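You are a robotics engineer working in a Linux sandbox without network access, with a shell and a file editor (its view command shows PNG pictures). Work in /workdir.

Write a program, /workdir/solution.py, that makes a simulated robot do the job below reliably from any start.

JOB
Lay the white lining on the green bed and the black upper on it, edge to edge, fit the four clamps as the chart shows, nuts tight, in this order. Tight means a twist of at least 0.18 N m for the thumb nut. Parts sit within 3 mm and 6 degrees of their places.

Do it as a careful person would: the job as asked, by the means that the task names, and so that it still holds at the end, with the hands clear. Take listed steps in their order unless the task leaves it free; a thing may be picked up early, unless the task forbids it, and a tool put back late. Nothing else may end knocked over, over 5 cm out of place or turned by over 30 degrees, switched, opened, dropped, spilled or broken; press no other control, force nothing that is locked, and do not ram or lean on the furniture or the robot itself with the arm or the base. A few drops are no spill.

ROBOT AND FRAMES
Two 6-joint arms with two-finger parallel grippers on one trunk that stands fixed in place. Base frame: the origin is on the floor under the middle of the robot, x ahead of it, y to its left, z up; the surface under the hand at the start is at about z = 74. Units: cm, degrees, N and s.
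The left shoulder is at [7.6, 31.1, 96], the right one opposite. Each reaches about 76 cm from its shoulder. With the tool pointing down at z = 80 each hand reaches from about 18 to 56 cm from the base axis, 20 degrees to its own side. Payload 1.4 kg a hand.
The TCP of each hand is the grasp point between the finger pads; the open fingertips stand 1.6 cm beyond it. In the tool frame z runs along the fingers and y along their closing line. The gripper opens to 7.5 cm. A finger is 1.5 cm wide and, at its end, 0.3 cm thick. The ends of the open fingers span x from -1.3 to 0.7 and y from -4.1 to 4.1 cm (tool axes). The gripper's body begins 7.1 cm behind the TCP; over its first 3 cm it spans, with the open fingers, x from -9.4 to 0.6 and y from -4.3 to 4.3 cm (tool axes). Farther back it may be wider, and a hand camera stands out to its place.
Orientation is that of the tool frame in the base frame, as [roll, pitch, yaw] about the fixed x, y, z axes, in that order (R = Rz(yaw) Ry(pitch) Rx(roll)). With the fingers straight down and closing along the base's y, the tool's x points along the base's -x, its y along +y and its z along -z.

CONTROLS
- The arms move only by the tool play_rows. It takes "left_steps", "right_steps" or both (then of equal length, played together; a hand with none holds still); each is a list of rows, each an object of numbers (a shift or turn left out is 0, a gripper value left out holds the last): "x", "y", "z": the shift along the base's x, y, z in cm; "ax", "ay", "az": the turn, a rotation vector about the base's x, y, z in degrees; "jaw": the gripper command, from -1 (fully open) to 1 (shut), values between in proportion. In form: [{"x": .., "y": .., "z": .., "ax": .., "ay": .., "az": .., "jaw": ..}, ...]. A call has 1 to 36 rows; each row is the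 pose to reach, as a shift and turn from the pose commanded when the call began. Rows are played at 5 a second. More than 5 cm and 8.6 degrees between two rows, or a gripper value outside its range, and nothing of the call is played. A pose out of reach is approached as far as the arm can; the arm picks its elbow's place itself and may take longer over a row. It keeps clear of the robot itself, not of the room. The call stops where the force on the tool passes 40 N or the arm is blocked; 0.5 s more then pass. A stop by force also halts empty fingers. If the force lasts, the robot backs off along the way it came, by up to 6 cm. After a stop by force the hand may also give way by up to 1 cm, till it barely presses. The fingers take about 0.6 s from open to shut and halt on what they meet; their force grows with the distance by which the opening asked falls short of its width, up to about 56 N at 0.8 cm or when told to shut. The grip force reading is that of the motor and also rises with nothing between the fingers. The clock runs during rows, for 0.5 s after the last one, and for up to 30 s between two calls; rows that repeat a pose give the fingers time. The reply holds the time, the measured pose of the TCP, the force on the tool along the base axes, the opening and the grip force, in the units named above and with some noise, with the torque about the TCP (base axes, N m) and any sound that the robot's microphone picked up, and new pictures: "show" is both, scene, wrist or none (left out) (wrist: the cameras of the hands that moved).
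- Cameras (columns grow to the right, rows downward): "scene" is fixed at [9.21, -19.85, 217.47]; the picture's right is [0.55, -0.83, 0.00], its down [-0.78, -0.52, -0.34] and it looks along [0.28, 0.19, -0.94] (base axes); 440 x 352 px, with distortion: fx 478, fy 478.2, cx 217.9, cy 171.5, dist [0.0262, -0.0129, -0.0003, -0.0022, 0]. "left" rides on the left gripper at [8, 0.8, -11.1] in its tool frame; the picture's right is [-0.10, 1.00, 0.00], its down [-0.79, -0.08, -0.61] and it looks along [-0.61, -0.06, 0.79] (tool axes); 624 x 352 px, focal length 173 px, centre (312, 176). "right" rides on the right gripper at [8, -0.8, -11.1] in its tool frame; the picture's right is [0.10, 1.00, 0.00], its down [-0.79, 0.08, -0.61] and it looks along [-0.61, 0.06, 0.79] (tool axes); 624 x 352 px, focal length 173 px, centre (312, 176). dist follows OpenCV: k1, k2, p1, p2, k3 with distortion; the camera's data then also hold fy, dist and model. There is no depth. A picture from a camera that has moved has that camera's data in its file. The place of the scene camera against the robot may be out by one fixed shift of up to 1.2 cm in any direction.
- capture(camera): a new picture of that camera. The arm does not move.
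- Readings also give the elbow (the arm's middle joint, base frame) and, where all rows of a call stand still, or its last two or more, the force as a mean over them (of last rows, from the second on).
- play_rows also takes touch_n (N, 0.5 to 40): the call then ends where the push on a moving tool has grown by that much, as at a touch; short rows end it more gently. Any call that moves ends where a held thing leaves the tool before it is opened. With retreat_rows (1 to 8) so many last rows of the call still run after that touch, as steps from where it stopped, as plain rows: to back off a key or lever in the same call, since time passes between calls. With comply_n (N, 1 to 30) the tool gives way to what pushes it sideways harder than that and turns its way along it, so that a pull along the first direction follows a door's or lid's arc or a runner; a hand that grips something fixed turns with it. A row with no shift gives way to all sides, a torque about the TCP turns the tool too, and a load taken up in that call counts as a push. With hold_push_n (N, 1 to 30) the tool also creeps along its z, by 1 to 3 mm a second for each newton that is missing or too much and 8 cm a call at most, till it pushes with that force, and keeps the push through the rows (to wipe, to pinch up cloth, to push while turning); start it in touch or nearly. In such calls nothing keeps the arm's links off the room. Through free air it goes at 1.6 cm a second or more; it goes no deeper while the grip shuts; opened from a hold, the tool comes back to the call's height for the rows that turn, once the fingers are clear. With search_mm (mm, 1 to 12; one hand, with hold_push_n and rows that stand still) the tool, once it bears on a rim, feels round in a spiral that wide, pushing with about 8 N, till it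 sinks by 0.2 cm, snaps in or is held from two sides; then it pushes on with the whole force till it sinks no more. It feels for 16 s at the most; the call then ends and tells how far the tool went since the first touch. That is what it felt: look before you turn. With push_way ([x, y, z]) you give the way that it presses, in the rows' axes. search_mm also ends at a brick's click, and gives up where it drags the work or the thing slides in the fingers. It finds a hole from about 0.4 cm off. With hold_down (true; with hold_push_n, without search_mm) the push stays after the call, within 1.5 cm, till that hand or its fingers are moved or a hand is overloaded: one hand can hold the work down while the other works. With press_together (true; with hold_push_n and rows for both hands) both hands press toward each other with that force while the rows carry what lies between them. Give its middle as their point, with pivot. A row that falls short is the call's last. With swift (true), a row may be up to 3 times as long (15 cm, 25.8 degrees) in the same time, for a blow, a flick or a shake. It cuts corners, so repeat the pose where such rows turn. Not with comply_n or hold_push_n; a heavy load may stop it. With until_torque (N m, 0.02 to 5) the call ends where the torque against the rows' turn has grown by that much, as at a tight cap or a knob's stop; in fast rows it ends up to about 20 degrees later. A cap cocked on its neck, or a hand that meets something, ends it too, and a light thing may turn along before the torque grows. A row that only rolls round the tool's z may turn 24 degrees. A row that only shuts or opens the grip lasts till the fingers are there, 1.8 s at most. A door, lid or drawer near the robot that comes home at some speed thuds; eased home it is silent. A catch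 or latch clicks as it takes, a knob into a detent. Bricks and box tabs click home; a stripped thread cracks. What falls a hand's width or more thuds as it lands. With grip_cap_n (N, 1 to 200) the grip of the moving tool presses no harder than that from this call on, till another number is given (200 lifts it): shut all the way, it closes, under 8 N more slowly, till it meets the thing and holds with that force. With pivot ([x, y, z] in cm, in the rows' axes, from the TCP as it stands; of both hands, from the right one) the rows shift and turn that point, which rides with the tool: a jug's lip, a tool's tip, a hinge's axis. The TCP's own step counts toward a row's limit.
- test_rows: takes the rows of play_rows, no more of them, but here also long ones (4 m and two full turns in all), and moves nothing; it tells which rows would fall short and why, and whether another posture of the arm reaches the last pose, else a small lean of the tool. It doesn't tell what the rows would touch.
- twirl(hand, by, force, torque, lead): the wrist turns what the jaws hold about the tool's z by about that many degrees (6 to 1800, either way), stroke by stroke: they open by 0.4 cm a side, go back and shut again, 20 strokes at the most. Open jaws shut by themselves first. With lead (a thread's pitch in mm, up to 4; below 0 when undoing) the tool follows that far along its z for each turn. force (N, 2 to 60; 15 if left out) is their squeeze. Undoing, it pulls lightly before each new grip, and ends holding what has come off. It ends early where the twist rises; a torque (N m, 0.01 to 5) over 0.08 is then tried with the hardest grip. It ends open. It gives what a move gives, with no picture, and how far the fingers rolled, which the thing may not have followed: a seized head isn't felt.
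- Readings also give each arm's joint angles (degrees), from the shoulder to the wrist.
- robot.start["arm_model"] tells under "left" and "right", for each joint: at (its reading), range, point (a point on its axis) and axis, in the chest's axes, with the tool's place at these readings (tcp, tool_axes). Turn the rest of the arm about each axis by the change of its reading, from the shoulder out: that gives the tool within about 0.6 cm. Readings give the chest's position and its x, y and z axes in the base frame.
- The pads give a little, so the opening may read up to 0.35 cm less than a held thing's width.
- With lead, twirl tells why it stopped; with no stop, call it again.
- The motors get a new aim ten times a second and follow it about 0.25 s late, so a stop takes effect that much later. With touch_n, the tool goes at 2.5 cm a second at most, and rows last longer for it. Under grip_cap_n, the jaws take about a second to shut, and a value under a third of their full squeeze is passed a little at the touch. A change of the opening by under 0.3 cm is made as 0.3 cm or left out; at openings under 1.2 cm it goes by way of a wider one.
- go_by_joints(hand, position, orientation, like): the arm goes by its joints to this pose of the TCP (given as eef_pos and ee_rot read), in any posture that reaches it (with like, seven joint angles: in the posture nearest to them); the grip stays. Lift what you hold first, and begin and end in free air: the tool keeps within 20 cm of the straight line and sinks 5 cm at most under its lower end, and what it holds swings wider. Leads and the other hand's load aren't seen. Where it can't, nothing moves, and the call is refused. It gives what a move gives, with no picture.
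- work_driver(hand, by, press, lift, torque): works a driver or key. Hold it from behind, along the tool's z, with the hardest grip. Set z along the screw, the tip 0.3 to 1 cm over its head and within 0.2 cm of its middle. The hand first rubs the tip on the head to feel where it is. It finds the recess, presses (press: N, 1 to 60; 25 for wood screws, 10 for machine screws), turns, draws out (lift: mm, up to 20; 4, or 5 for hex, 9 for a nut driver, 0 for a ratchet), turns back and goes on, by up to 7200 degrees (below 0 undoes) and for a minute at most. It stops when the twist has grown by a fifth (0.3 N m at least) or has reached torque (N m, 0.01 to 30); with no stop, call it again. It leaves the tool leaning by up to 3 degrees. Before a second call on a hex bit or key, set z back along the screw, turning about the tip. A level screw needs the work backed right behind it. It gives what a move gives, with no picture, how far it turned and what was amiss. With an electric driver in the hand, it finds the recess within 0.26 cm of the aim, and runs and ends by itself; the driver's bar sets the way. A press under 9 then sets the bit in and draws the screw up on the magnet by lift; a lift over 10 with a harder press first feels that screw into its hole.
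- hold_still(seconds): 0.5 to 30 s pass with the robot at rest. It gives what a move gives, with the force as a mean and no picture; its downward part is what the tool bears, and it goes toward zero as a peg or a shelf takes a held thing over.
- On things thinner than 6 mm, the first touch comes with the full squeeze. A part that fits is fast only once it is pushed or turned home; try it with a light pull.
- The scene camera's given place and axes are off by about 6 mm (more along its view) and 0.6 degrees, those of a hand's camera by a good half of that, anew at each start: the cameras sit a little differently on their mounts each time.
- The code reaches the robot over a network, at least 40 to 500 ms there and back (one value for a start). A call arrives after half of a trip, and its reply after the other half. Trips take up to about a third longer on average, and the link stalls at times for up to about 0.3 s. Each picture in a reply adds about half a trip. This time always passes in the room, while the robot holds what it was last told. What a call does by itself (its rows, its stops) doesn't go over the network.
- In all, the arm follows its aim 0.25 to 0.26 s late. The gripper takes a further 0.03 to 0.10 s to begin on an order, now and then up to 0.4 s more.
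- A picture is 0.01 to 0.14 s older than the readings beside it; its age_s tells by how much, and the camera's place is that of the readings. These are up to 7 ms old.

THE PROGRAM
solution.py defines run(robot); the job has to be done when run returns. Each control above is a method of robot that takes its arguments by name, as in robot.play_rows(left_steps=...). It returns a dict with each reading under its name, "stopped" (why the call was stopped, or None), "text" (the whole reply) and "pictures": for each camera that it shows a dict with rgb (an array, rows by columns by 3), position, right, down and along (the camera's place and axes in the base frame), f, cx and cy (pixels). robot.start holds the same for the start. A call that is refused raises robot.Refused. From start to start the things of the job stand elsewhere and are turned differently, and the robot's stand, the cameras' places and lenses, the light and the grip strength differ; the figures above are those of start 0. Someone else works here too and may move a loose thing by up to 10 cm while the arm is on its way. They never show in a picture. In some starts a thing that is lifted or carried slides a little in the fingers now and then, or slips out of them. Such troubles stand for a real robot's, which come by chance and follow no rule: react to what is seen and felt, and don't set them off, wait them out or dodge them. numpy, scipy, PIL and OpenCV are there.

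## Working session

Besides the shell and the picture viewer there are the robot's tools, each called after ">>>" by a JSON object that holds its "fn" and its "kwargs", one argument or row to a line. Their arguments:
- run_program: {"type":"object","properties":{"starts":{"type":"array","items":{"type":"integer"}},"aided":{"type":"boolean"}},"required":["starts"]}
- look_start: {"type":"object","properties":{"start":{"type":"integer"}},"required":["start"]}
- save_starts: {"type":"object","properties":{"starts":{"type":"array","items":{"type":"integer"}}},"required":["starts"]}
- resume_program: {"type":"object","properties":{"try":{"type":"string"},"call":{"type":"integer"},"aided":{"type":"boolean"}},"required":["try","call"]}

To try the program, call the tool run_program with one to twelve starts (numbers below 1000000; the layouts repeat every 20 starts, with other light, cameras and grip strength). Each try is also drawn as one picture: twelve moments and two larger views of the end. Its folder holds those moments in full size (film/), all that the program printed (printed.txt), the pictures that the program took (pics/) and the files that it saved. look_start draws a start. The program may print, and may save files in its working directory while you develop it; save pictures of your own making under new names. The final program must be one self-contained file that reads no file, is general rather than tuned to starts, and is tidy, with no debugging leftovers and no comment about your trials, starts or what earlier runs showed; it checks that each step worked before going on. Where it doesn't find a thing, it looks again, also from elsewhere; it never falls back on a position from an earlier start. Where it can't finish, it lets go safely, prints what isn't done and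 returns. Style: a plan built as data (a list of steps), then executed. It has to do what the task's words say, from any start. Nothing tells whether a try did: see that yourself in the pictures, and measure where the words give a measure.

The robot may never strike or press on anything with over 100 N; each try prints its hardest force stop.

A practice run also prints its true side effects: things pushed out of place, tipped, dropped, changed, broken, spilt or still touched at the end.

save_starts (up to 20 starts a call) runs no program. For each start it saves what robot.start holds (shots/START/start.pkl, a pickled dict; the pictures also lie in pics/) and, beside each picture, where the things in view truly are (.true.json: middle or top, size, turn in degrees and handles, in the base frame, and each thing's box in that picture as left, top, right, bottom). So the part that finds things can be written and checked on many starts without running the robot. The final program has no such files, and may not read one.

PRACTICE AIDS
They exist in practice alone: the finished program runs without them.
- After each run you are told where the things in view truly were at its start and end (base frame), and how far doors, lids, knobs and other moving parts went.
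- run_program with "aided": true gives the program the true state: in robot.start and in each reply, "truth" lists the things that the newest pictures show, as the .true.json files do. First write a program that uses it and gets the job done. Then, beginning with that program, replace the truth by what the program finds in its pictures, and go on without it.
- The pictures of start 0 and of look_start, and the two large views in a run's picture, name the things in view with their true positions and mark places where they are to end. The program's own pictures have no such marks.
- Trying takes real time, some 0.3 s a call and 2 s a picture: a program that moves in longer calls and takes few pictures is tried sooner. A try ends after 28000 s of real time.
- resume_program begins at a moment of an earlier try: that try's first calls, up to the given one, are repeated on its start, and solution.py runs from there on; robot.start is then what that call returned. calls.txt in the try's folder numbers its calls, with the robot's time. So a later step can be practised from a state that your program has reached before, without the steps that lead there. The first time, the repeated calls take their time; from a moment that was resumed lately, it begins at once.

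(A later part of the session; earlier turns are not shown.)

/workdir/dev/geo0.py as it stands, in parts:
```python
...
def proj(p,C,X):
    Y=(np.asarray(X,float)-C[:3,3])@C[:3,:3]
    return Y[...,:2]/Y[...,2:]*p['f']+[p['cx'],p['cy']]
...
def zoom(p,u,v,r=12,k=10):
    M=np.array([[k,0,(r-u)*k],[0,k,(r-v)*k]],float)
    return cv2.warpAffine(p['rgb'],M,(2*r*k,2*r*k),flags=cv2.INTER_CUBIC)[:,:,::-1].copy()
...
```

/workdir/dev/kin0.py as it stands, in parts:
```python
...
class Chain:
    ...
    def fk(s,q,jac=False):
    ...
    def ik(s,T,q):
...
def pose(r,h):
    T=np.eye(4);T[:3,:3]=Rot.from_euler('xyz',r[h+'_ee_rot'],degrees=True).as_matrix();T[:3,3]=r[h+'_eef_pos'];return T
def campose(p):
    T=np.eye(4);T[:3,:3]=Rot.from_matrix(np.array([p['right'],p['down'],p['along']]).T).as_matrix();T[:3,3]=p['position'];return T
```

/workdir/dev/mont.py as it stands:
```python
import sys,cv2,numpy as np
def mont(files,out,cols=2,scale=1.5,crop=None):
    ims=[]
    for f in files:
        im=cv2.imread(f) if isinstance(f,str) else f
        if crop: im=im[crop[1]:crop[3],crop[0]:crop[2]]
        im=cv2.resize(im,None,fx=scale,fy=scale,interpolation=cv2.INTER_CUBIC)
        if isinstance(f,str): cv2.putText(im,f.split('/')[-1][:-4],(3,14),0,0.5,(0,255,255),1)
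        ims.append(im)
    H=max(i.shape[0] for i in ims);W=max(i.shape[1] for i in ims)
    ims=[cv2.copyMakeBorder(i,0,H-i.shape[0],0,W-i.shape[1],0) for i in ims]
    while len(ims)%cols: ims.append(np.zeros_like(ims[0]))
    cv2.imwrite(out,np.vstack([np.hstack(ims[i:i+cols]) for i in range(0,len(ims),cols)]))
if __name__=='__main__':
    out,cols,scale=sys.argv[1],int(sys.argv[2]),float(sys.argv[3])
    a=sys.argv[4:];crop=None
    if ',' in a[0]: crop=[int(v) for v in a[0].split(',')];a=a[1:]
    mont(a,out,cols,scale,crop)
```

View /workdir/v/a.png

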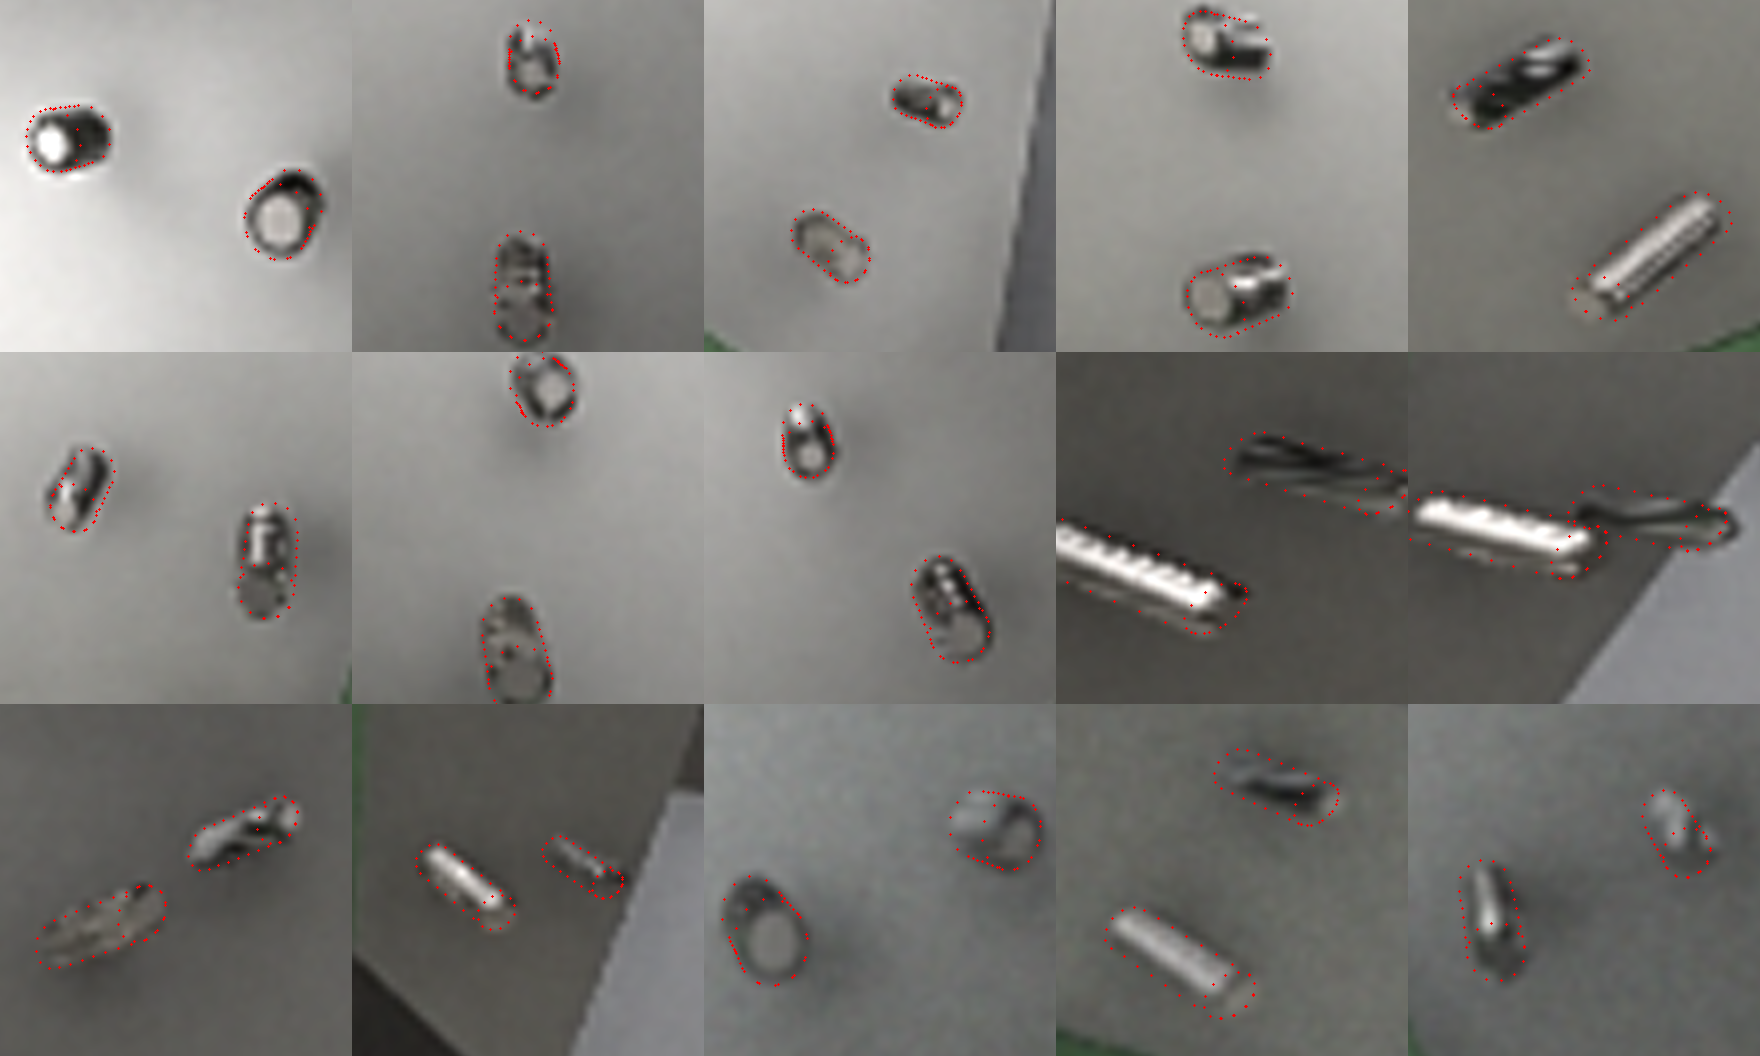

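```bash
cd /workdir; cat > dev/kcal.py <<'E'
import sys;sys.path.insert(0,'/workdir/dev')
from geo0 import *
log=pickle.load(open('runs/004_start1/log.pkl','rb'))
G,pieces,CS,blk=pickle.load(open('dev/ba.pkl','rb'))
st=log[0]['r']
def X6(x):
    T=np.eye(4);T[:3,:3]=Rot.from_rotvec(x[3:6]).as_matrix();T[:3,3]=x[:3];return T
for h in('left','right'):
    ch=Chain(st,h);I=[i for i,e in enumerate(log) if e['tag']=='view' and e['h']==h]
    Q={i:ch.ik(pose(log[i]['r'],h),np.radians(np.array(log[i]['r'][h+'_joint angles'])[J])) for i in range(len(log))}
    X0={i:np.linalg.inv(pose(log[i]['r'],h))@campose(log[i]['r']['pictures'][h]) for i in I}
    Xm=X0[I[0]]
    print(h)
    for i in I:
        Tt=CS[i]@np.linalg.inv(Xm);Tr=pose(log[i]['r'],h)
        print(i,'dTCP',Tt[:3,3]-Tr[:3,3],'drot',Rot.from_matrix(Tt[:3,:3]@Tr[:3,:3].T).as_rotvec(degrees=True),'dq',np.degrees(ch.ik(Tt,Q[i])-Q[i]),'q',np.degrees(Q[i]).round(0),np.sign(Q[i]-Q[i-1]).astype(int))
    def res(x,mode):
        out=[]
        for i in I:
            q=Q[i]+x[:6]
            if mode>=1:q=q+x[12:18]*np.tanh((Q[i]-Q[i-1])/0.01)
            if mode>=2:q=q+x[18:24]*(Q[i]-Q[I[3]])
            T=ch.fk(q)@X6(x[6:12]);Tt=CS[i]@np.linalg.inv(Xm)
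            out.append(np.r_[(T[:3,3]-Tt[:3,3]),Rot.from_matrix(T[:3,:3]@Tt[:3,:3].T).as_rotvec()*20])
        return np.r_[np.ravel(out),x[:6]*0.3,x[6:9]*0.1,x[9:12]*1,x[12:]*1]
    for mode in(0,1,2):
        r=least_squares(res,np.zeros(24),args=(mode,));e=r.fun[:6*len(I)].reshape(-1,6)
        print(mode,'off',np.degrees(r.x[:6]),'mount',r.x[6:9],np.degrees(r.x[9:12]),'bl',np.degrees(r.x[12:18]),'gain',r.x[18:]*100,'rms',e[:,:3].std(0),np.degrees(e[:,3:].std(0)/20))
E
python3 dev/kcal.py
```

```text
left
3 dTCP [ 0.37  0.68 -0.01] drot [ 3.02  2.09 -3.67] dq [ 0.86  2.62 -2.71  2.08  3.06 -2.79] q [-1. 11. 97. 72. 90. -1.] [ 1  1 -1  1 -1  1]
4 dTCP [0.56 0.6  0.14] drot [ 2.59  2.11 -4.24] dq [ 1.07  2.88 -3.68  2.81  3.14 -2.64] q [ -1.  22. 103.  65.  90.  -1.] [-1  1  1 -1  1 -1]
5 dTCP [ 0.71  1.13 -0.15] drot [ 4.35  0.76 -3.68] dq [-0.    3.2  -4.06  3.32  3.67 -3.63] q [25. 24. 77. 79. 89. 25.] [ 1  1 -1  1 -1  1]
6 dTCP [ 0.88  1.35 -0.42] drot [ 4.83 -1.07 -3.74] dq [-0.17  2.79 -3.77  3.44  4.25 -3.89] q [44. 38. 57. 83. 89. 44.] [ 1  1 -1  1  1  1]
7 dTCP [ 0.91  1.35 -0.4 ] drot [ 4.91 -0.74 -4.09] dq [-0.14  3.24 -4.61  4.21  4.41 -3.91] q [43. 42. 67. 74. 87. 43.] [-1  1  1 -1 -1 -1]
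8 dTCP [ 0.96  1.31 -0.42] drot [ 4.33 -0.6  -4.38] dq [-0.18  3.63 -5.61  4.73  4.44 -3.83] q [41. 51. 65. 73. 83. 41.] [-1  1 -1 -1 -1 -1]
9 dTCP [ 1.35  0.93 -0.11] drot [ 4.54 -0.79 -3.57] dq [-0.38  3.09 -3.57  3.14  3.87 -3.77] q [ 47.  27.  86.  69.  90. -12.] [ 1 -1  1 -1  1 -1]
10 dTCP [ 1.53  0.83 -0.02] drot [ 4.69 -0.71 -3.89] dq [-0.59  3.43 -4.37  3.99  3.6  -4.42] q [ 51.  29.  89.  61.  90. -28.] [ 1  1  1 -1  1 -1]
11 dTCP [ 1.5   0.81 -0.05] drot [ 4.67 -1.08 -3.74] dq [-0.46  3.15 -4.03  3.7   3.85 -4.15] q [ 51.  32.  94.  53.  90. -28.] [ 1  1  1 -1  1  1]
12 dTCP [ 1.73  1.21 -0.32] drot [ 4.78 -1.41 -3.83] dq [-0.95  3.03 -3.42  3.22  4.2  -4.6 ] q [ 54.  32. 104.  45.  90.   4.] [ 1  1  1 -1 -1  1]
13 dTCP [ 1.03  1.49 -0.37] drot [ 4.94 -0.24 -4.16] dq [-0.56  2.73 -3.15  3.18  4.2  -4.55] q [ 39.  27. 114.  40.  90.  39.] [-1 -1  1 -1  1  1]
14 dTCP [ 0.6   1.52 -0.45] drot [ 4.93  0.09 -4.12] dq [-0.38  2.34 -2.74  3.14  4.18 -4.34] q [ 35.  27. 114.  40.  90.  64.] [-1  1  1 -1  1  1]
15 dTCP [ 0.8   1.08 -0.22] drot [ 4.65  0.24 -3.83] dq [ 0.1   2.91 -4.42  3.88  3.93 -3.73] q [29. 40. 90. 49. 90. 30.] [-1  1 -1  1  1 -1]
16 dTCP [ 1.31  0.71 -0.09] drot [ 4.55 -0.4  -3.9 ] dq [-0.14  3.4  -4.87  4.15  3.74 -3.92] q [ 43.  42.  88.  50.  90. -36.] [ 1  1 -1  1 -1 -1]
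17 dTCP [ 0.72  1.04 -0.25] drot [ 4.68  0.35 -4.04] dq [ 0.15  3.95 -6.51  5.18  3.85 -3.85] q [31. 51. 65. 63. 90. 31.] [-1  1 -1  1  1  1]
18 dTCP [ 0.65  0.99 -0.28] drot [ 4.68  0.21 -3.98] dq [ 0.28  5.16 -8.64  5.96  3.94 -3.64] q [31. 49. 47. 83. 90. 31.] [-1 -1 -1  1 -1 -1]
19 dTCP [-0.11  1.13 -0.4 ] drot [ 4.48  1.08 -4.09] dq [ 0.44  1.87 -1.75  2.34  3.95 -3.51] q [ 20.  15. 102.  64.  90.  70.] [-1 -1  1 -1  1  1]
0 off [-0.01  2.41 -2.48  2.49  3.79 -3.63] mount [-0.23  0.07 -0.22] [-0.09  0.01  0.16] bl [0. 0. 0. 0. 0. 0.] gain [0. 0. 0. 0. 0. 0.] rms [0.2  0.37 0.17] [0.37 0.28 0.16]
1 off [ 0.01  2.45 -2.65  2.8   3.75 -3.61] mount [-0.32  0.07 -0.15] [-0.1  -0.13  0.15] bl [-0.19 -0.05  0.21  0.01  0.12 -0.01] gain [0. 0. 0. 0. 0. 0.] rms [0.2  0.34 0.14] [0.33 0.29 0.12]
2 off [-0.08  2.34 -3.01  3.13  3.83 -3.5 ] mount [-0.37  0.13  0.03] [-0.01 -0.13 -0.02] bl [-0.14 -0.04  0.12 -0.03  0.24  0.05] gain [ -3.08  -1.02   0.22  -0.4  -10.3    0.32] rms [0.13 0.15 0.08] [0.28 0.36 0.51]
right
46 dTCP [0.46 0.44 0.17] drot [2.68 1.3  1.63] dq [-0.3   2.28 -2.89  2.1  -2.6  -1.94] q [-3. 11. 97. 72. 90. -3.] [ 1  1 -1  1 -1  1]
47 dTCP [0.66 0.46 0.17] drot [3.1  1.11 1.19] dq [-0.32  2.35 -3.33  2.28 -2.74 -2.02] q [ -2.  22. 103.  64.  90.  -3.] [ 1  1  1 -1  1  1]
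48 dTCP [ 0.38 -0.03  0.11] drot [1.73 2.53 1.7 ] dq [-1.2   2.65 -3.57  2.64 -2.57 -2.92] q [24. 24. 78. 78. 90. 24.] [ 1  1 -1  1 -1  1]
49 dTCP [ 0.53 -0.37  0.08] drot [0.71 2.86 1.77] dq [-1.64  2.85 -4.33  3.22 -2.46 -3.4 ] q [43. 36. 60. 82. 90. 43.] [ 1  1 -1  1 -1  1]
50 dTCP [ 0.44 -0.26  0.09] drot [0.71 2.76 1.84] dq [-1.3   2.67 -4.08  3.23 -2.15 -3.3 ] q [42. 41. 69. 73. 87. 42.] [-1  1  1 -1 -1 -1]
51 dTCP [ 0.58 -0.17  0.08] drot [1.28 2.54 1.44] dq [-1.3   2.78 -4.39  3.19 -2.1  -3.18] q [41. 50. 68. 71. 83. 40.] [-1  1 -1 -1 -1 -1]
52 dTCP [ 0.16 -0.11 -0.12] drot [0.81 3.21 1.64] dq [-1.31  1.74 -2.03  2.08 -2.75 -3.04] q [ 46.  26.  87.  68.  90. -14.] [ 1 -1  1 -1  1 -1]
53 dTCP [ 0.13 -0.28 -0.16] drot [0.65 3.36 1.81] dq [-1.5   1.28 -1.51  2.03 -2.95 -3.33] q [ 50.  28.  91.  60.  90. -29.] [ 1  1  1 -1  1 -1]
54 dTCP [ 0.12 -0.24 -0.18] drot [0.55 3.15 1.59] dq [-1.37  1.27 -1.53  1.98 -2.74 -2.98] q [ 50.  31.  96.  53.  90. -29.] [ 1  1  1 -1 -1 -1]
55 dTCP [ 0.39 -0.24 -0.02] drot [0.17 3.46 1.72] dq [-1.75  1.94 -2.58  2.75 -2.71 -3.56] q [ 53.  30. 107.  43.  90.   3.] [ 1 -1  1 -1  1  1]
56 dTCP [ 0.37 -0.08  0.  ] drot [0.91 3.03 1.9 ] dq [-1.5   2.32 -2.96  2.56 -2.45 -3.48] q [ 38.  26. 115.  39.  90.  37.] [-1 -1  1 -1  1  1]
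57 dTCP [ 0.37 -0.25 -0.  ] drot [1.08 2.66 1.9 ] dq [-1.69  2.11 -2.65  2.27 -2.25 -3.64] q [ 33.  26. 116.  39.  90.  63.] [-1 -1  1 -1  1  1]
58 dTCP [ 0.34 -0.02  0.03] drot [1.32 2.47 1.89] dq [-0.99  2.23 -3.48  2.87 -2.32 -2.88] q [29. 39. 91. 48. 90. 29.] [-1  1 -1  1  1 -1]
59 dTCP [ 0.04 -0.13 -0.25] drot [0.87 3.03 1.58] dq [-1.08  1.45 -1.92  2.24 -2.59 -2.72] q [ 42.  41.  90.  49.  90. -37.] [ 1  1 -1  1  1 -1]
60 dTCP [ 0.39 -0.14 -0.02] drot [1.33 2.71 2.06] dq [-1.09  3.04 -4.98  3.7  -2.48 -3.16] q [30. 49. 68. 62. 90. 30.] [-1  1 -1  1 -1  1]
61 dTCP [ 0.4  -0.12 -0.04] drot [1.34 2.61 1.99] dq [-1.03  4.1  -6.83  4.4  -2.38 -3.09] q [30. 49. 49. 82. 90. 30.] [-1 -1 -1  1 -1 -1]
62 dTCP [ 0.32 -0.08  0.09] drot [1.64 2.41 1.99] dq [-1.3   2.61 -2.95  2.21 -2.2  -3.36] q [ 18.  14. 103.  64.  90.  68.] [-1 -1  1 -1  1  1]
0 off [-1.63  1.77 -1.65  1.76 -2.53 -2.43] mount [-0.25  0.33 -0.28] [ 0.01 -0.21 -1.05] bl [0. 0. 0. 0. 0. 0.] gain [0. 0. 0. 0. 0. 0.] rms [0.12 0.21 0.09] [0.11 0.18 0.16]
1 off [-1.64  1.77 -1.72  1.93 -2.52 -2.4 ] mount [-0.31  0.35 -0.23] [-0.02 -0.26 -1.09] bl [-0.15 -0.08  0.11  0.03 -0.06 -0.  ] gain [0. 0. 0. 0. 0. 0.] rms [0.12 0.19 0.06] [0.11 0.16 0.09]
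2 off [-1.7   1.73 -1.59  1.88 -2.48 -2.41] mount [-0.35  0.32 -0.23] [-0.07 -0.31 -1.01] bl [-0.13 -0.07  0.1   0.02  0.04  0.08] gain [-1.59 -0.73 -0.35 -0.38 -2.68 -0.05] rms [0.1  0.1  0.05] [0.13 0.17 0.27]
```

```bash
cd /workdir; cat > dev/kcal2.py <<'E'
import sys;sys.path.insert(0,'/workdir/dev')
from geo0 import *
log=pickle.load(open('runs/004_start1/log.pkl','rb'))
G,pieces,CS,blk=pickle.load(open('dev/ba.pkl','rb'))
st=log[0]['r']
def X6(x):
    T=np.eye(4);T[:3,:3]=Rot.from_rotvec(x[3:6]).as_matrix();T[:3,3]=x[:3];return T
for h in('left','right'):
    ch=Chain(st,h);I=[i for i,e in enumerate(log) if e['tag']=='view' and e['h']==h]
    Q={i:ch.ik(pose(log[i]['r'],h),np.radians(np.array(log[i]['r'][h+'_joint angles'])[J])) for i in range(len(log))}
    Xm=np.linalg.inv(pose(log[I[0]]['r'],h))@campose(log[I[0]]['r']['pictures'][h])
    B=np.eye(4);B[:3,3]=ch.pt[0]
    tau={}
    for i in I:
        T,Jm=ch.fk(Q[i],True);r=log[i]['r'];tau[i]=Jm.T@np.r_[np.array(r[h+'_mean force']),np.array(r[h+'_moment'])*100]/100
    def res(x,mode):
        out=[]
        for i in I:
            q=Q[i]+x[:6]
            if 'b' in mode:q=q+x[12:18]*np.tanh((Q[i]-Q[i-1])/0.01)
            if 'g' in mode:q=q+x[18:24]*(Q[i]-Q[I[3]])
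            if 's' in mode:q=q+x[33:39]*np.sin(Q[i])+x[39:45]*np.cos(Q[i])
            T=ch.fk(q)@X6(x[6:12]);Tt=CS[i]@np.linalg.inv(Xm)
            if 'B' in mode:T=B@X6(x[24:30])@np.linalg.inv(B)@T
            if 't' in mode:T[:3,3]+=x[24:27]
            if 'k' in mode:T[:3,3]=ch.fk(Q[i])[:3,3]+(T[:3,3]-ch.fk(Q[i])[:3,3])*(1+x[30]*10)
            out.append(np.r_[(T[:3,3]-Tt[:3,3]),Rot.from_matrix(T[:3,:3]@Tt[:3,:3].T).as_rotvec()*20])
        return np.r_[np.ravel(out),x[:6]*0.3,x[6:9]*0.1,x[9:12]*3,x[12:24]*1,x[24:27]*0.02,x[27:]*1]
    for mode in('','t','B','tb','Bb','kb','Bbg','Bbs'):
        r=least_squares(res,np.zeros(45),args=(mode,));e=r.fun[:6*len(I)].reshape(-1,6)
        print(h,mode,'off',np.degrees(r.x[:6]),'mt',r.x[6:9],np.degrees(r.x[9:12]),'base',r.x[24:27],np.degrees(r.x[27:30]),'bl',np.degrees(r.x[12:18]),'rms',e[:,:3].std(0),np.degrees(e[:,3:].std(0)/20))
E
python3 dev/kcal2.py | sed 's/  */ /g'
```

```text
left off [-0.01 2.41 -2.48 2.49 3.79 -3.76] mt [-0.23 0.06 -0.22] [-0.09 0.01 0.02] base [0. 0. 0.] [0. 0. 0.] bl [0. 0. 0. 0. 0. 0.] rms [0.2 0.37 0.17] [0.37 0.28 0.16]
left t off [ 1.28 -0.25 0.19 3.18 3.85 -2.53] mt [-0.21 0.31 -0.26] [ 0.19 -0.47 -0.06] base [ 1.56 -0.29 -0.79] [0. 0. 0.] bl [-0. 0. 0. -0. -0. 0.] rms [0.07 0.05 0.09] [0.3 0.23 0.15]
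left B off [ 1. 0.63 0.08 3.15 3.16 -2.78] mt [-0.25 0.32 -0.23] [ 0.09 -0.45 -0.06] base [ 1.52 -0.28 -0.78] [ 0.05 -1.08 -0.09] bl [ 0. -0. 0. 0. 0. 0.] rms [0.06 0.05 0.05] [0.09 0.17 0.15]
left tb off [ 1.2 -0.17 0.04 3.26 3.84 -2.6 ] mt [-0.22 0.31 -0.39] [ 0.18 -0.48 -0.06] base [ 1.49 -0.3 -0.94] [0. 0. 0.] bl [-0.04 -0.02 0.04 -0.04 -0.02 -0.06] rms [0.07 0.06 0.09] [0.28 0.23 0.13]
left Bb off [ 0.87 0.55 0.08 3.2 3.02 -2.91] mt [-0.33 0.29 -0.43] [ 0.07 -0.42 -0.05] base [ 1.44 -0.28 -1.04] [ 0.17 -1.17 -0.08] bl [-0.14 -0.04 -0.05 -0.1 -0.07 -0.03] rms [0.05 0.03 0.05] [0.07 0.15 0.09]
left kb off [-1.04 2.94 -3.08 2.94 3.98 -4.86] mt [-0.4 0.42 -0.08] [ 0.08 -0.3 -0.07] base [0. 0. 0.] [0. 0. 0.] bl [-0.21 -0.08 0.16 -0.04 0.08 -0.04] rms [0.18 0.34 0.11] [0.32 0.28 0.13]
left Bbg off [ 1. 0.31 0.06 3.44 3.11 -2.78] mt [-0.33 0.3 -0.33] [ 0.07 -0.41 -0.06] base [ 1.56 -0.3 -1.13] [ 0.06 -1.13 -0.09] bl [-0.13 -0.05 -0.02 -0.07 -0.06 -0.04] rms [0.05 0.02 0.03] [0.06 0.15 0.09]
left Bbs off [ 0.29 0.57 0.23 2.9 2.76 -3.07] mt [-0.35 0.3 -0.31] [ 0.05 -0.41 -0.05] base [ 1.53 -0.29 -1.11] [ 0.08 -1.13 -0.03] bl [-0.12 -0.04 -0.01 -0.06 -0.06 -0.05] rms [0.04 0.02 0.03] [0.06 0.15 0.08]
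right off [-1.63 1.77 -1.65 1.76 -2.53 -3.34] mt [-0.25 0.39 -0.28] [ 0.01 -0.21 -0.14] base [0. 0. 0.] [0. 0. 0.] bl [0. 0. 0. 0. 0. 0.] rms [0.12 0.21 0.09] [0.11 0.18 0.16]
right t off [-0.55 0.35 -0.38 2.11 -2.55 -2.32] mt [-0.24 0.25 -0.47] [-0.08 -0.42 -0.09] base [ 0.93 -0.15 -0.63] [0. 0. 0.] bl [-0. -0. 0. 0. -0. 0.] rms [0.05 0.04 0.06] [0.1 0.17 0.15]
right B off [-0.54 0.14 -0.32 2.08 -2.74 -2.37] mt [-0.24 0.25 -0.46] [-0.07 -0.37 -0.09] base [ 0.92 -0.16 -0.63] [-0.25 0.01 -0.05] bl [-0. -0. 0. 0. 0. -0.] rms [0.05 0.05 0.05] [0.09 0.15 0.16]
right tb off [-0.58 0.38 -0.39 2.11 -2.54 -2.34] mt [-0.28 0.28 -0.39] [-0.1 -0.39 -0.1 ] base [ 0.89 -0.16 -0.54] [0. 0. 0.] bl [-0.1 -0.06 0.02 0.04 -0.11 -0.02] rms [0.04 0.04 0.06] [0.09 0.15 0.1 ]
right Bb off [-0.6 0.05 -0.24 2.06 -2.84 -2.43] mt [-0.32 0.28 -0.41] [-0.08 -0.31 -0.1 ] base [ 0.88 -0.17 -0.6 ] [-0.36 -0.05 -0.05] bl [-0.14 -0.05 -0.01 0.01 -0.12 -0.02] rms [0.03 0.03 0.04] [0.08 0.12 0.09]
right kb off [-1.62 1.76 -1.71 1.92 -2.52 -3.33] mt [-0.31 0.41 -0.22] [-0.02 -0.26 -0.15] base [0. 0. 0.] [0. 0. 0.] bl [-0.15 -0.08 0.11 0.03 -0.06 -0. ] rms [0.12 0.19 0.06] [0.11 0.16 0.09]
right Bbg off [-0.57 0.05 -0.4 2.19 -2.76 -2.41] mt [-0.32 0.28 -0.35] [-0.08 -0.3 -0.1 ] base [ 0.89 -0.19 -0.6 ] [-0.28 -0.01 -0.05] bl [-0.13 -0.05 0.01 0.03 -0.11 0.01] rms [0.03 0.03 0.03] [0.07 0.13 0.09]
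right Bbs off [-1.2 0.5 -0.94 2.46 -2.53 -2.34] mt [-0.33 0.27 -0.28] [-0.06 -0.31 -0.1 ] base [ 0.89 -0.19 -0.53] [-0.28 -0.02 -0.11] bl [-0.12 -0.07 0.02 0.04 -0.11 0.01] rms [0.03 0.03 0.03] [0.07 0.13 0.09]
```

```bash
cd /workdir; cat > /tmp/t.py <<'E'
import sys;sys.path.insert(0,'/workdir/dev')
from geo0 import *
from mont import mont
log=pickle.load(open('runs/004_start1/log.pkl','rb'))
G,pieces,CS,blk=pickle.load(open('dev/ba.pkl','rb'))
def X6(x):
    T=np.eye(4);T[:3,:3]=Rot.from_rotvec(x[3:6]).as_matrix();T[:3,3]=x[:3];return T
def Rz(a):a=np.radians(a);return np.array([[np.cos(a),-np.sin(a),0],[np.sin(a),np.cos(a),0],[0,0,1]])
ims=[]
def draw(im,p,C,L,u,v,R,k,col=(0,255,255)):
    for P in L:
        q=((proj(p,C,P)-[u,v]+R)*k*16).astype(np.int32);cv2.polylines(im,[q],False,col,1,cv2.LINE_AA,4)
a=np.linspace(0,6.283,25);cir=lambda x,r,z:np.c_[x+r*np.cos(a),r*np.sin(a),a*0+z]
top=np.array([[-3.1,1.1],[0.9,1.1],[3.1,0.6],[3.1,-0.6],[0.9,-1.1],[-3.1,-1.1],[-3.1,1.1]])
clamp=[np.c_[top,np.full(7,1.6)],cir(-0.0,0.35,1.6),cir(-2.2,0.3,1.6),np.array([[-3.1,1.1,0],[0.9,1.1,0],[0.9,-1.1,0],[-3.1,-1.1,0],[-3.1,1.1,0]])]
nut=[cir(0,1.3,1.4),cir(0,0.3,1.4),cir(0,1.3,0)]
cl={'a':([45,29.9,74],-57),'b':([51.6,8,74],-14),'c':([52.5,20.3,74],63)}
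for i,key in [(62,'b'),(16,'a'),(16,'b'),(10,'a'),(60,'b'),(58,'a'),(57,'b'),(11,'a'),(55,'n'),(59,'n'),(60,'n'),(54,'n')]:
    h=log[i]['h'];p=log[i]['r']['pictures'][h]
    if key=='n':L=[P+[41.8,-21.5,74] for P in nut];c=[41.8,-21.5,74.7]
    else:c,yw=cl[key];L=[P@Rz(yw).T+c for P in clamp];c=np.add(c,[0,0,.8])
    u,v=proj(p,CS[i],c);R=int(max(np.ptp(proj(p,CS[i],np.vstack(L)),axis=0))/2+5);k=int(220/R)
    im=zoom(p,u,v,R,k);im=(255*(im/255.)**0.7).astype(np.uint8);draw(im,p,CS[i],L,u,v,R,k);ims.append(im)
mont(ims,'v/a.png',4,1)
E
python3 /tmp/t.py
```

```text
(no output)
```

View /workdir/v/a.png

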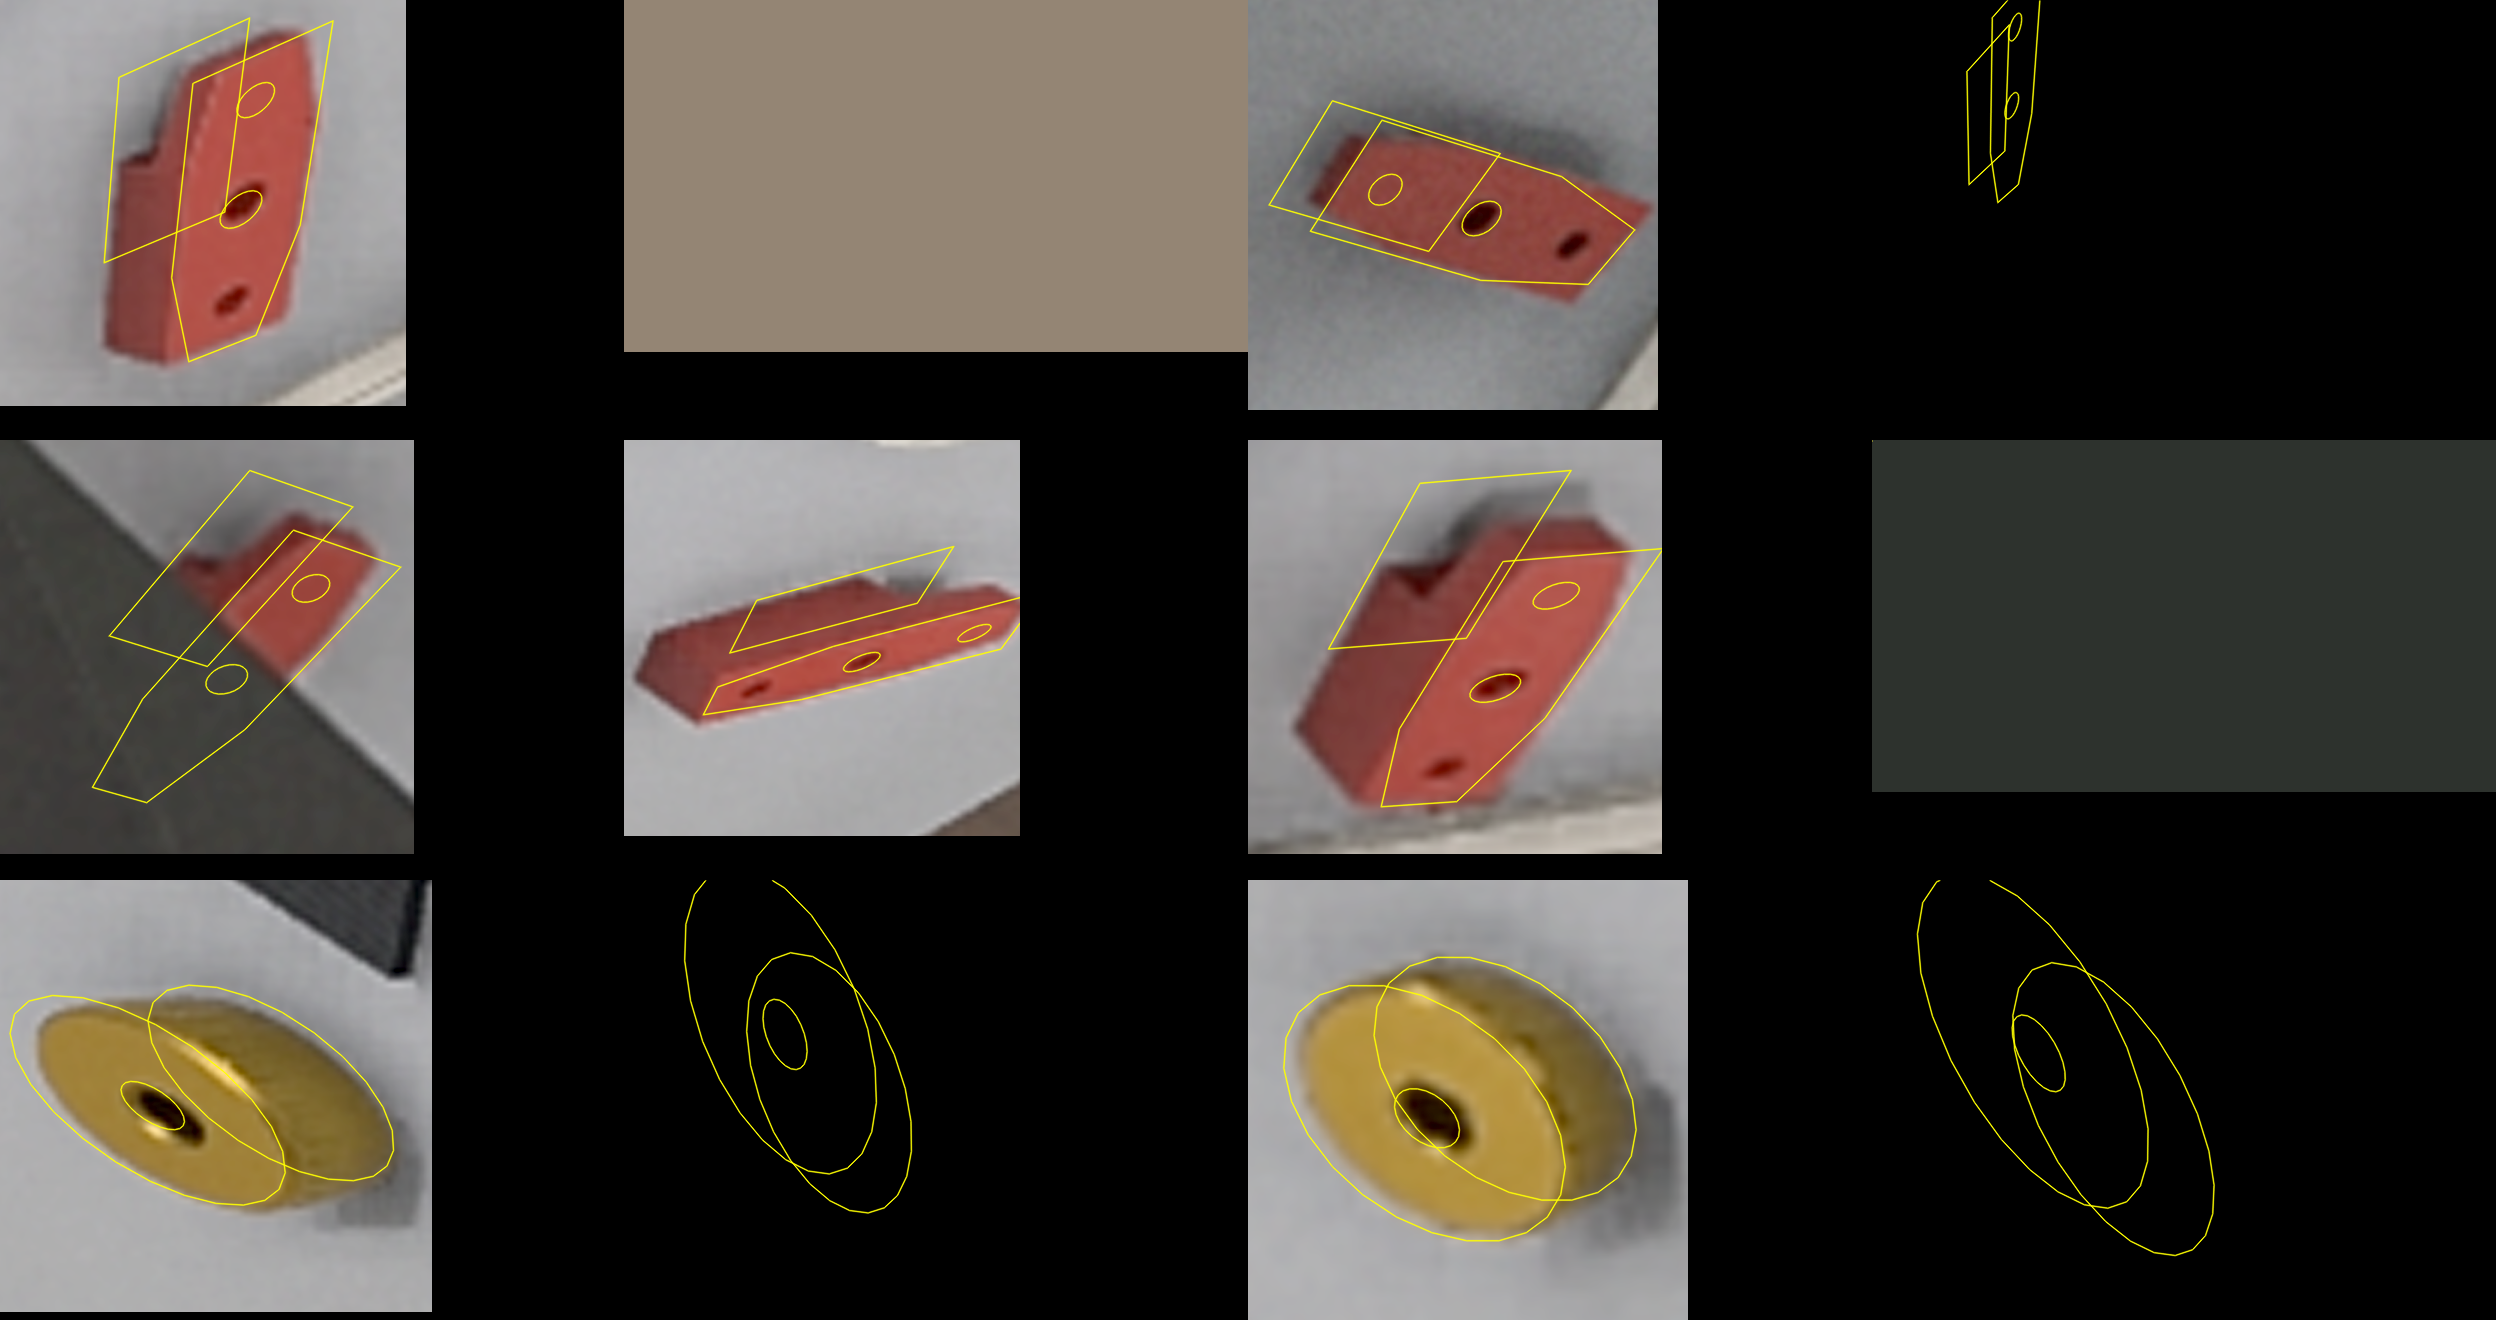

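```bash
cd /workdir; cat > /tmp/t.py <<'E'
import sys;sys.path.insert(0,'/workdir/dev')
from geo0 import *
from mont import mont
log=pickle.load(open('runs/004_start1/log.pkl','rb'));st=log[0]['r']
for h in('left','right'):
    ch=Chain(st,h);L=[];Tq=[]
    for e in log[1:]:
        r=e['r']
        if e['h']!=h or h+'_mean force' not in r:continue
        q=ch.ik(pose(r,h),np.radians(np.array(r[h+'_joint angles'])[J]));qc=ch.ik(e['cmd'][h],q)
        T,Jm=ch.fk(q,True);L.append(np.degrees(qc-q));Tq.append(Jm.T@np.r_[np.array(r[h+'_contact_force']),np.array(r[h+'_moment'])*100]/100)
    L=np.array(L);Tq=np.array(Tq)
    for j in range(6):
        a,b=np.polyfit(L[:,j],Tq[:,j],1);print(h,j,'Nm/deg %.3f off %.3f resid deg %.2f lagabs %.2f'%(a,b,np.std(Tq[:,j]-a*L[:,j]-b)/abs(a),abs(L[:,j]).mean()))
ims=[]
for s in range(0,20,2):
    d=pickle.load(open(f'shots/{s}/start.pkl','rb'))
    for h in('left','right'):
        im=d['pictures'][h]['rgb'][135:260,170:460,::-1];ims.append((255*(im/255.)**0.6).astype(np.uint8))
mont(ims,'v/a.png',4,1.2)
E
python3 /tmp/t.py
```

```text
left 0 Nm/deg -0.529 off 0.043 resid deg 0.39 lagabs 0.18
left 1 Nm/deg 0.272 off 0.071 resid deg 2.46 lagabs 0.70
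left 2 Nm/deg -1.706 off 0.073 resid deg 0.74 lagabs 0.41
left 3 Nm/deg 0.553 off 0.087 resid deg 1.93 lagabs 0.56
left 4 Nm/deg 0.053 off 0.027 resid deg 2.24 lagabs 0.28
left 5 Nm/deg -0.003 off -0.021 resid deg 36.96 lagabs 0.35
right 0 Nm/deg -0.598 off 0.024 resid deg 0.33 lagabs 0.27
right 1 Nm/deg 0.084 off -0.065 resid deg 5.82 lagabs 0.65
right 2 Nm/deg -1.136 off -0.159 resid deg 0.77 lagabs 0.37
right 3 Nm/deg 0.304 off -0.174 resid deg 2.42 lagabs 0.45
right 4 Nm/deg 0.194 off 0.007 resid deg 0.58 lagabs 0.26
right 5 Nm/deg -0.012 off -0.007 resid deg 8.41 lagabs 0.36
```

View /workdir/v/a.png

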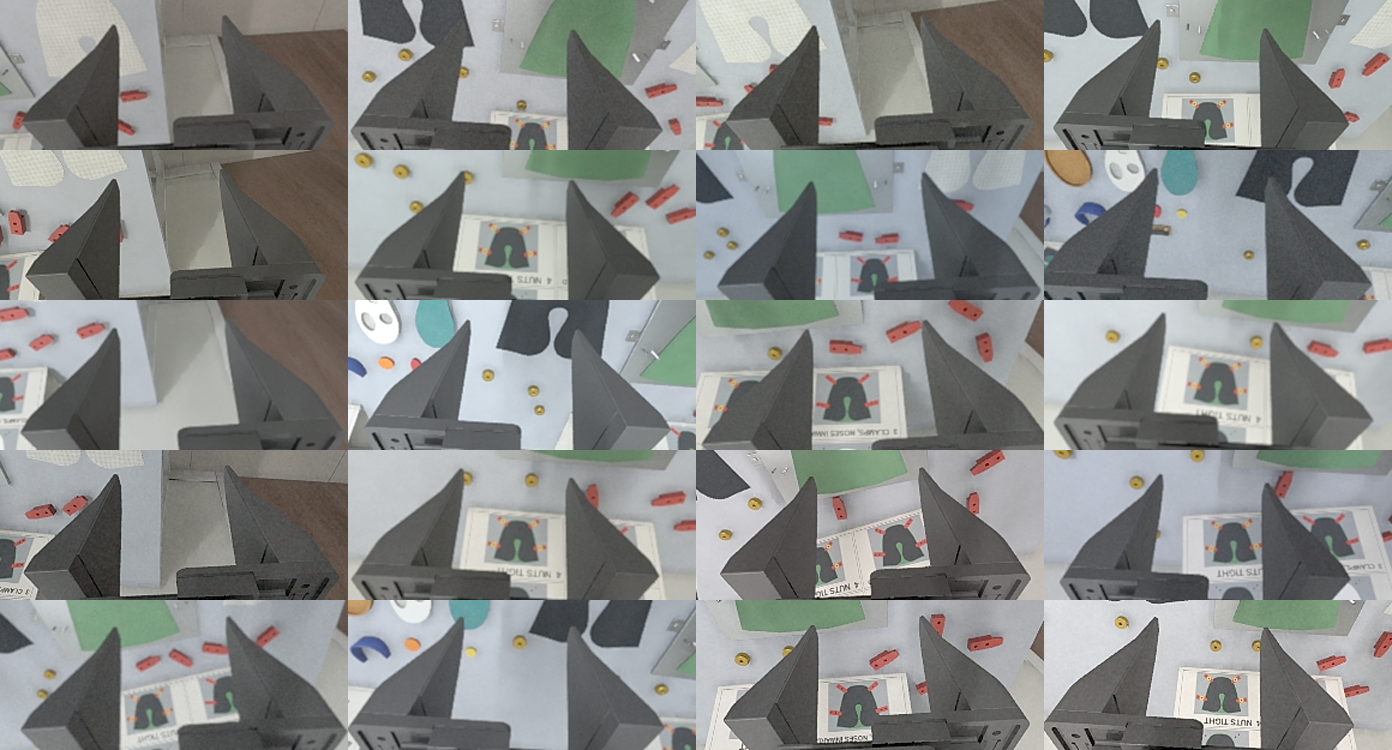

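```bash
cd /workdir; cat > dev/fingers.py <<'E'
import sys;sys.path.insert(0,'/workdir/dev')
from geo0 import *
from mont import mont
log=pickle.load(open('runs/004_start1/log.pkl','rb'))
def X6(x):
    T=np.eye(4);T[:3,:3]=Rot.from_rotvec(x[3:6]).as_matrix();T[:3,3]=x[:3];return T
D=[]
for s in range(20):
    d=pickle.load(open(f'shots/{s}/start.pkl','rb'))
    for h in('left','right'):D.append(((s,h),d['pictures'][h],d[h+'_finger_gap'],np.linalg.inv(pose(d,h))@campose(d['pictures'][h])))
X0={h:None for h in('left','right')}
for h in X0:
    L=[d[3] for d in D if d[0][1]==h];X=np.eye(4);X[:3,3]=np.mean([l[:3,3] for l in L],0);X[:3,:3]=Rot.from_matrix([l[:3,:3] for l in L]).mean().as_matrix();X0[h]=X;print(h,X[:3,3].round(3),Rot.from_matrix(X[:3,:3]).as_euler('xyz',degrees=True))
for e in log:
    if e['tag']=='jaw' and e['r'][e['h']+'_finger_gap']>2:D.append(((1,e['h']),e['r']['pictures'][e['h']],e['r'][e['h']+'_finger_gap'],None))
for i in (5,8,13,15,48,51,56,58):e=log[i];D.append(((1,e['h']),e['r']['pictures'][e['h']],7.5,None))
keys=sorted(set(d[0] for d in D));MT={k:np.zeros(6) for k in keys}
MT[1,'left']=np.r_[-.33,.29,-.4,0,0,0];MT[1,'right']=np.r_[-.32,.28,-.4,0,0,0]
cam=lambda k,m=None:X6(MT[k] if m is None else m)@X0[k[1]]
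p=log[58]['r']['pictures']['right'];C=cam((1,'right'))
if __name__=='__main__':
    im=zoom(p,380,190,50,8);im=(255*(im/255.)**0.5).astype(np.uint8)
    for X in ([0,3.75,1.6],[0,3.75,0],[0.7,3.75,0],[-1.3,3.75,0],[0,3.75,-3]):
        a,b=proj(p,C,X);cv2.circle(im,(int((a-330)*8),int((b-140)*8)),3,(0,0,255),-1)
    p2=log[85]['r']['pictures']['right'];im2=zoom(p2,320,190,50,8);im2=(255*(im2/255.)**0.5).astype(np.uint8)
    mont([im,im2],'v/a.png',2,1)
E
python3 dev/fingers.py
```

```text
left [  8.05   0.79 -11.13] [-37.74   0.01  95.59]
right [  8.05  -0.79 -11.04] [-37.73   0.01  84.4 ]
```

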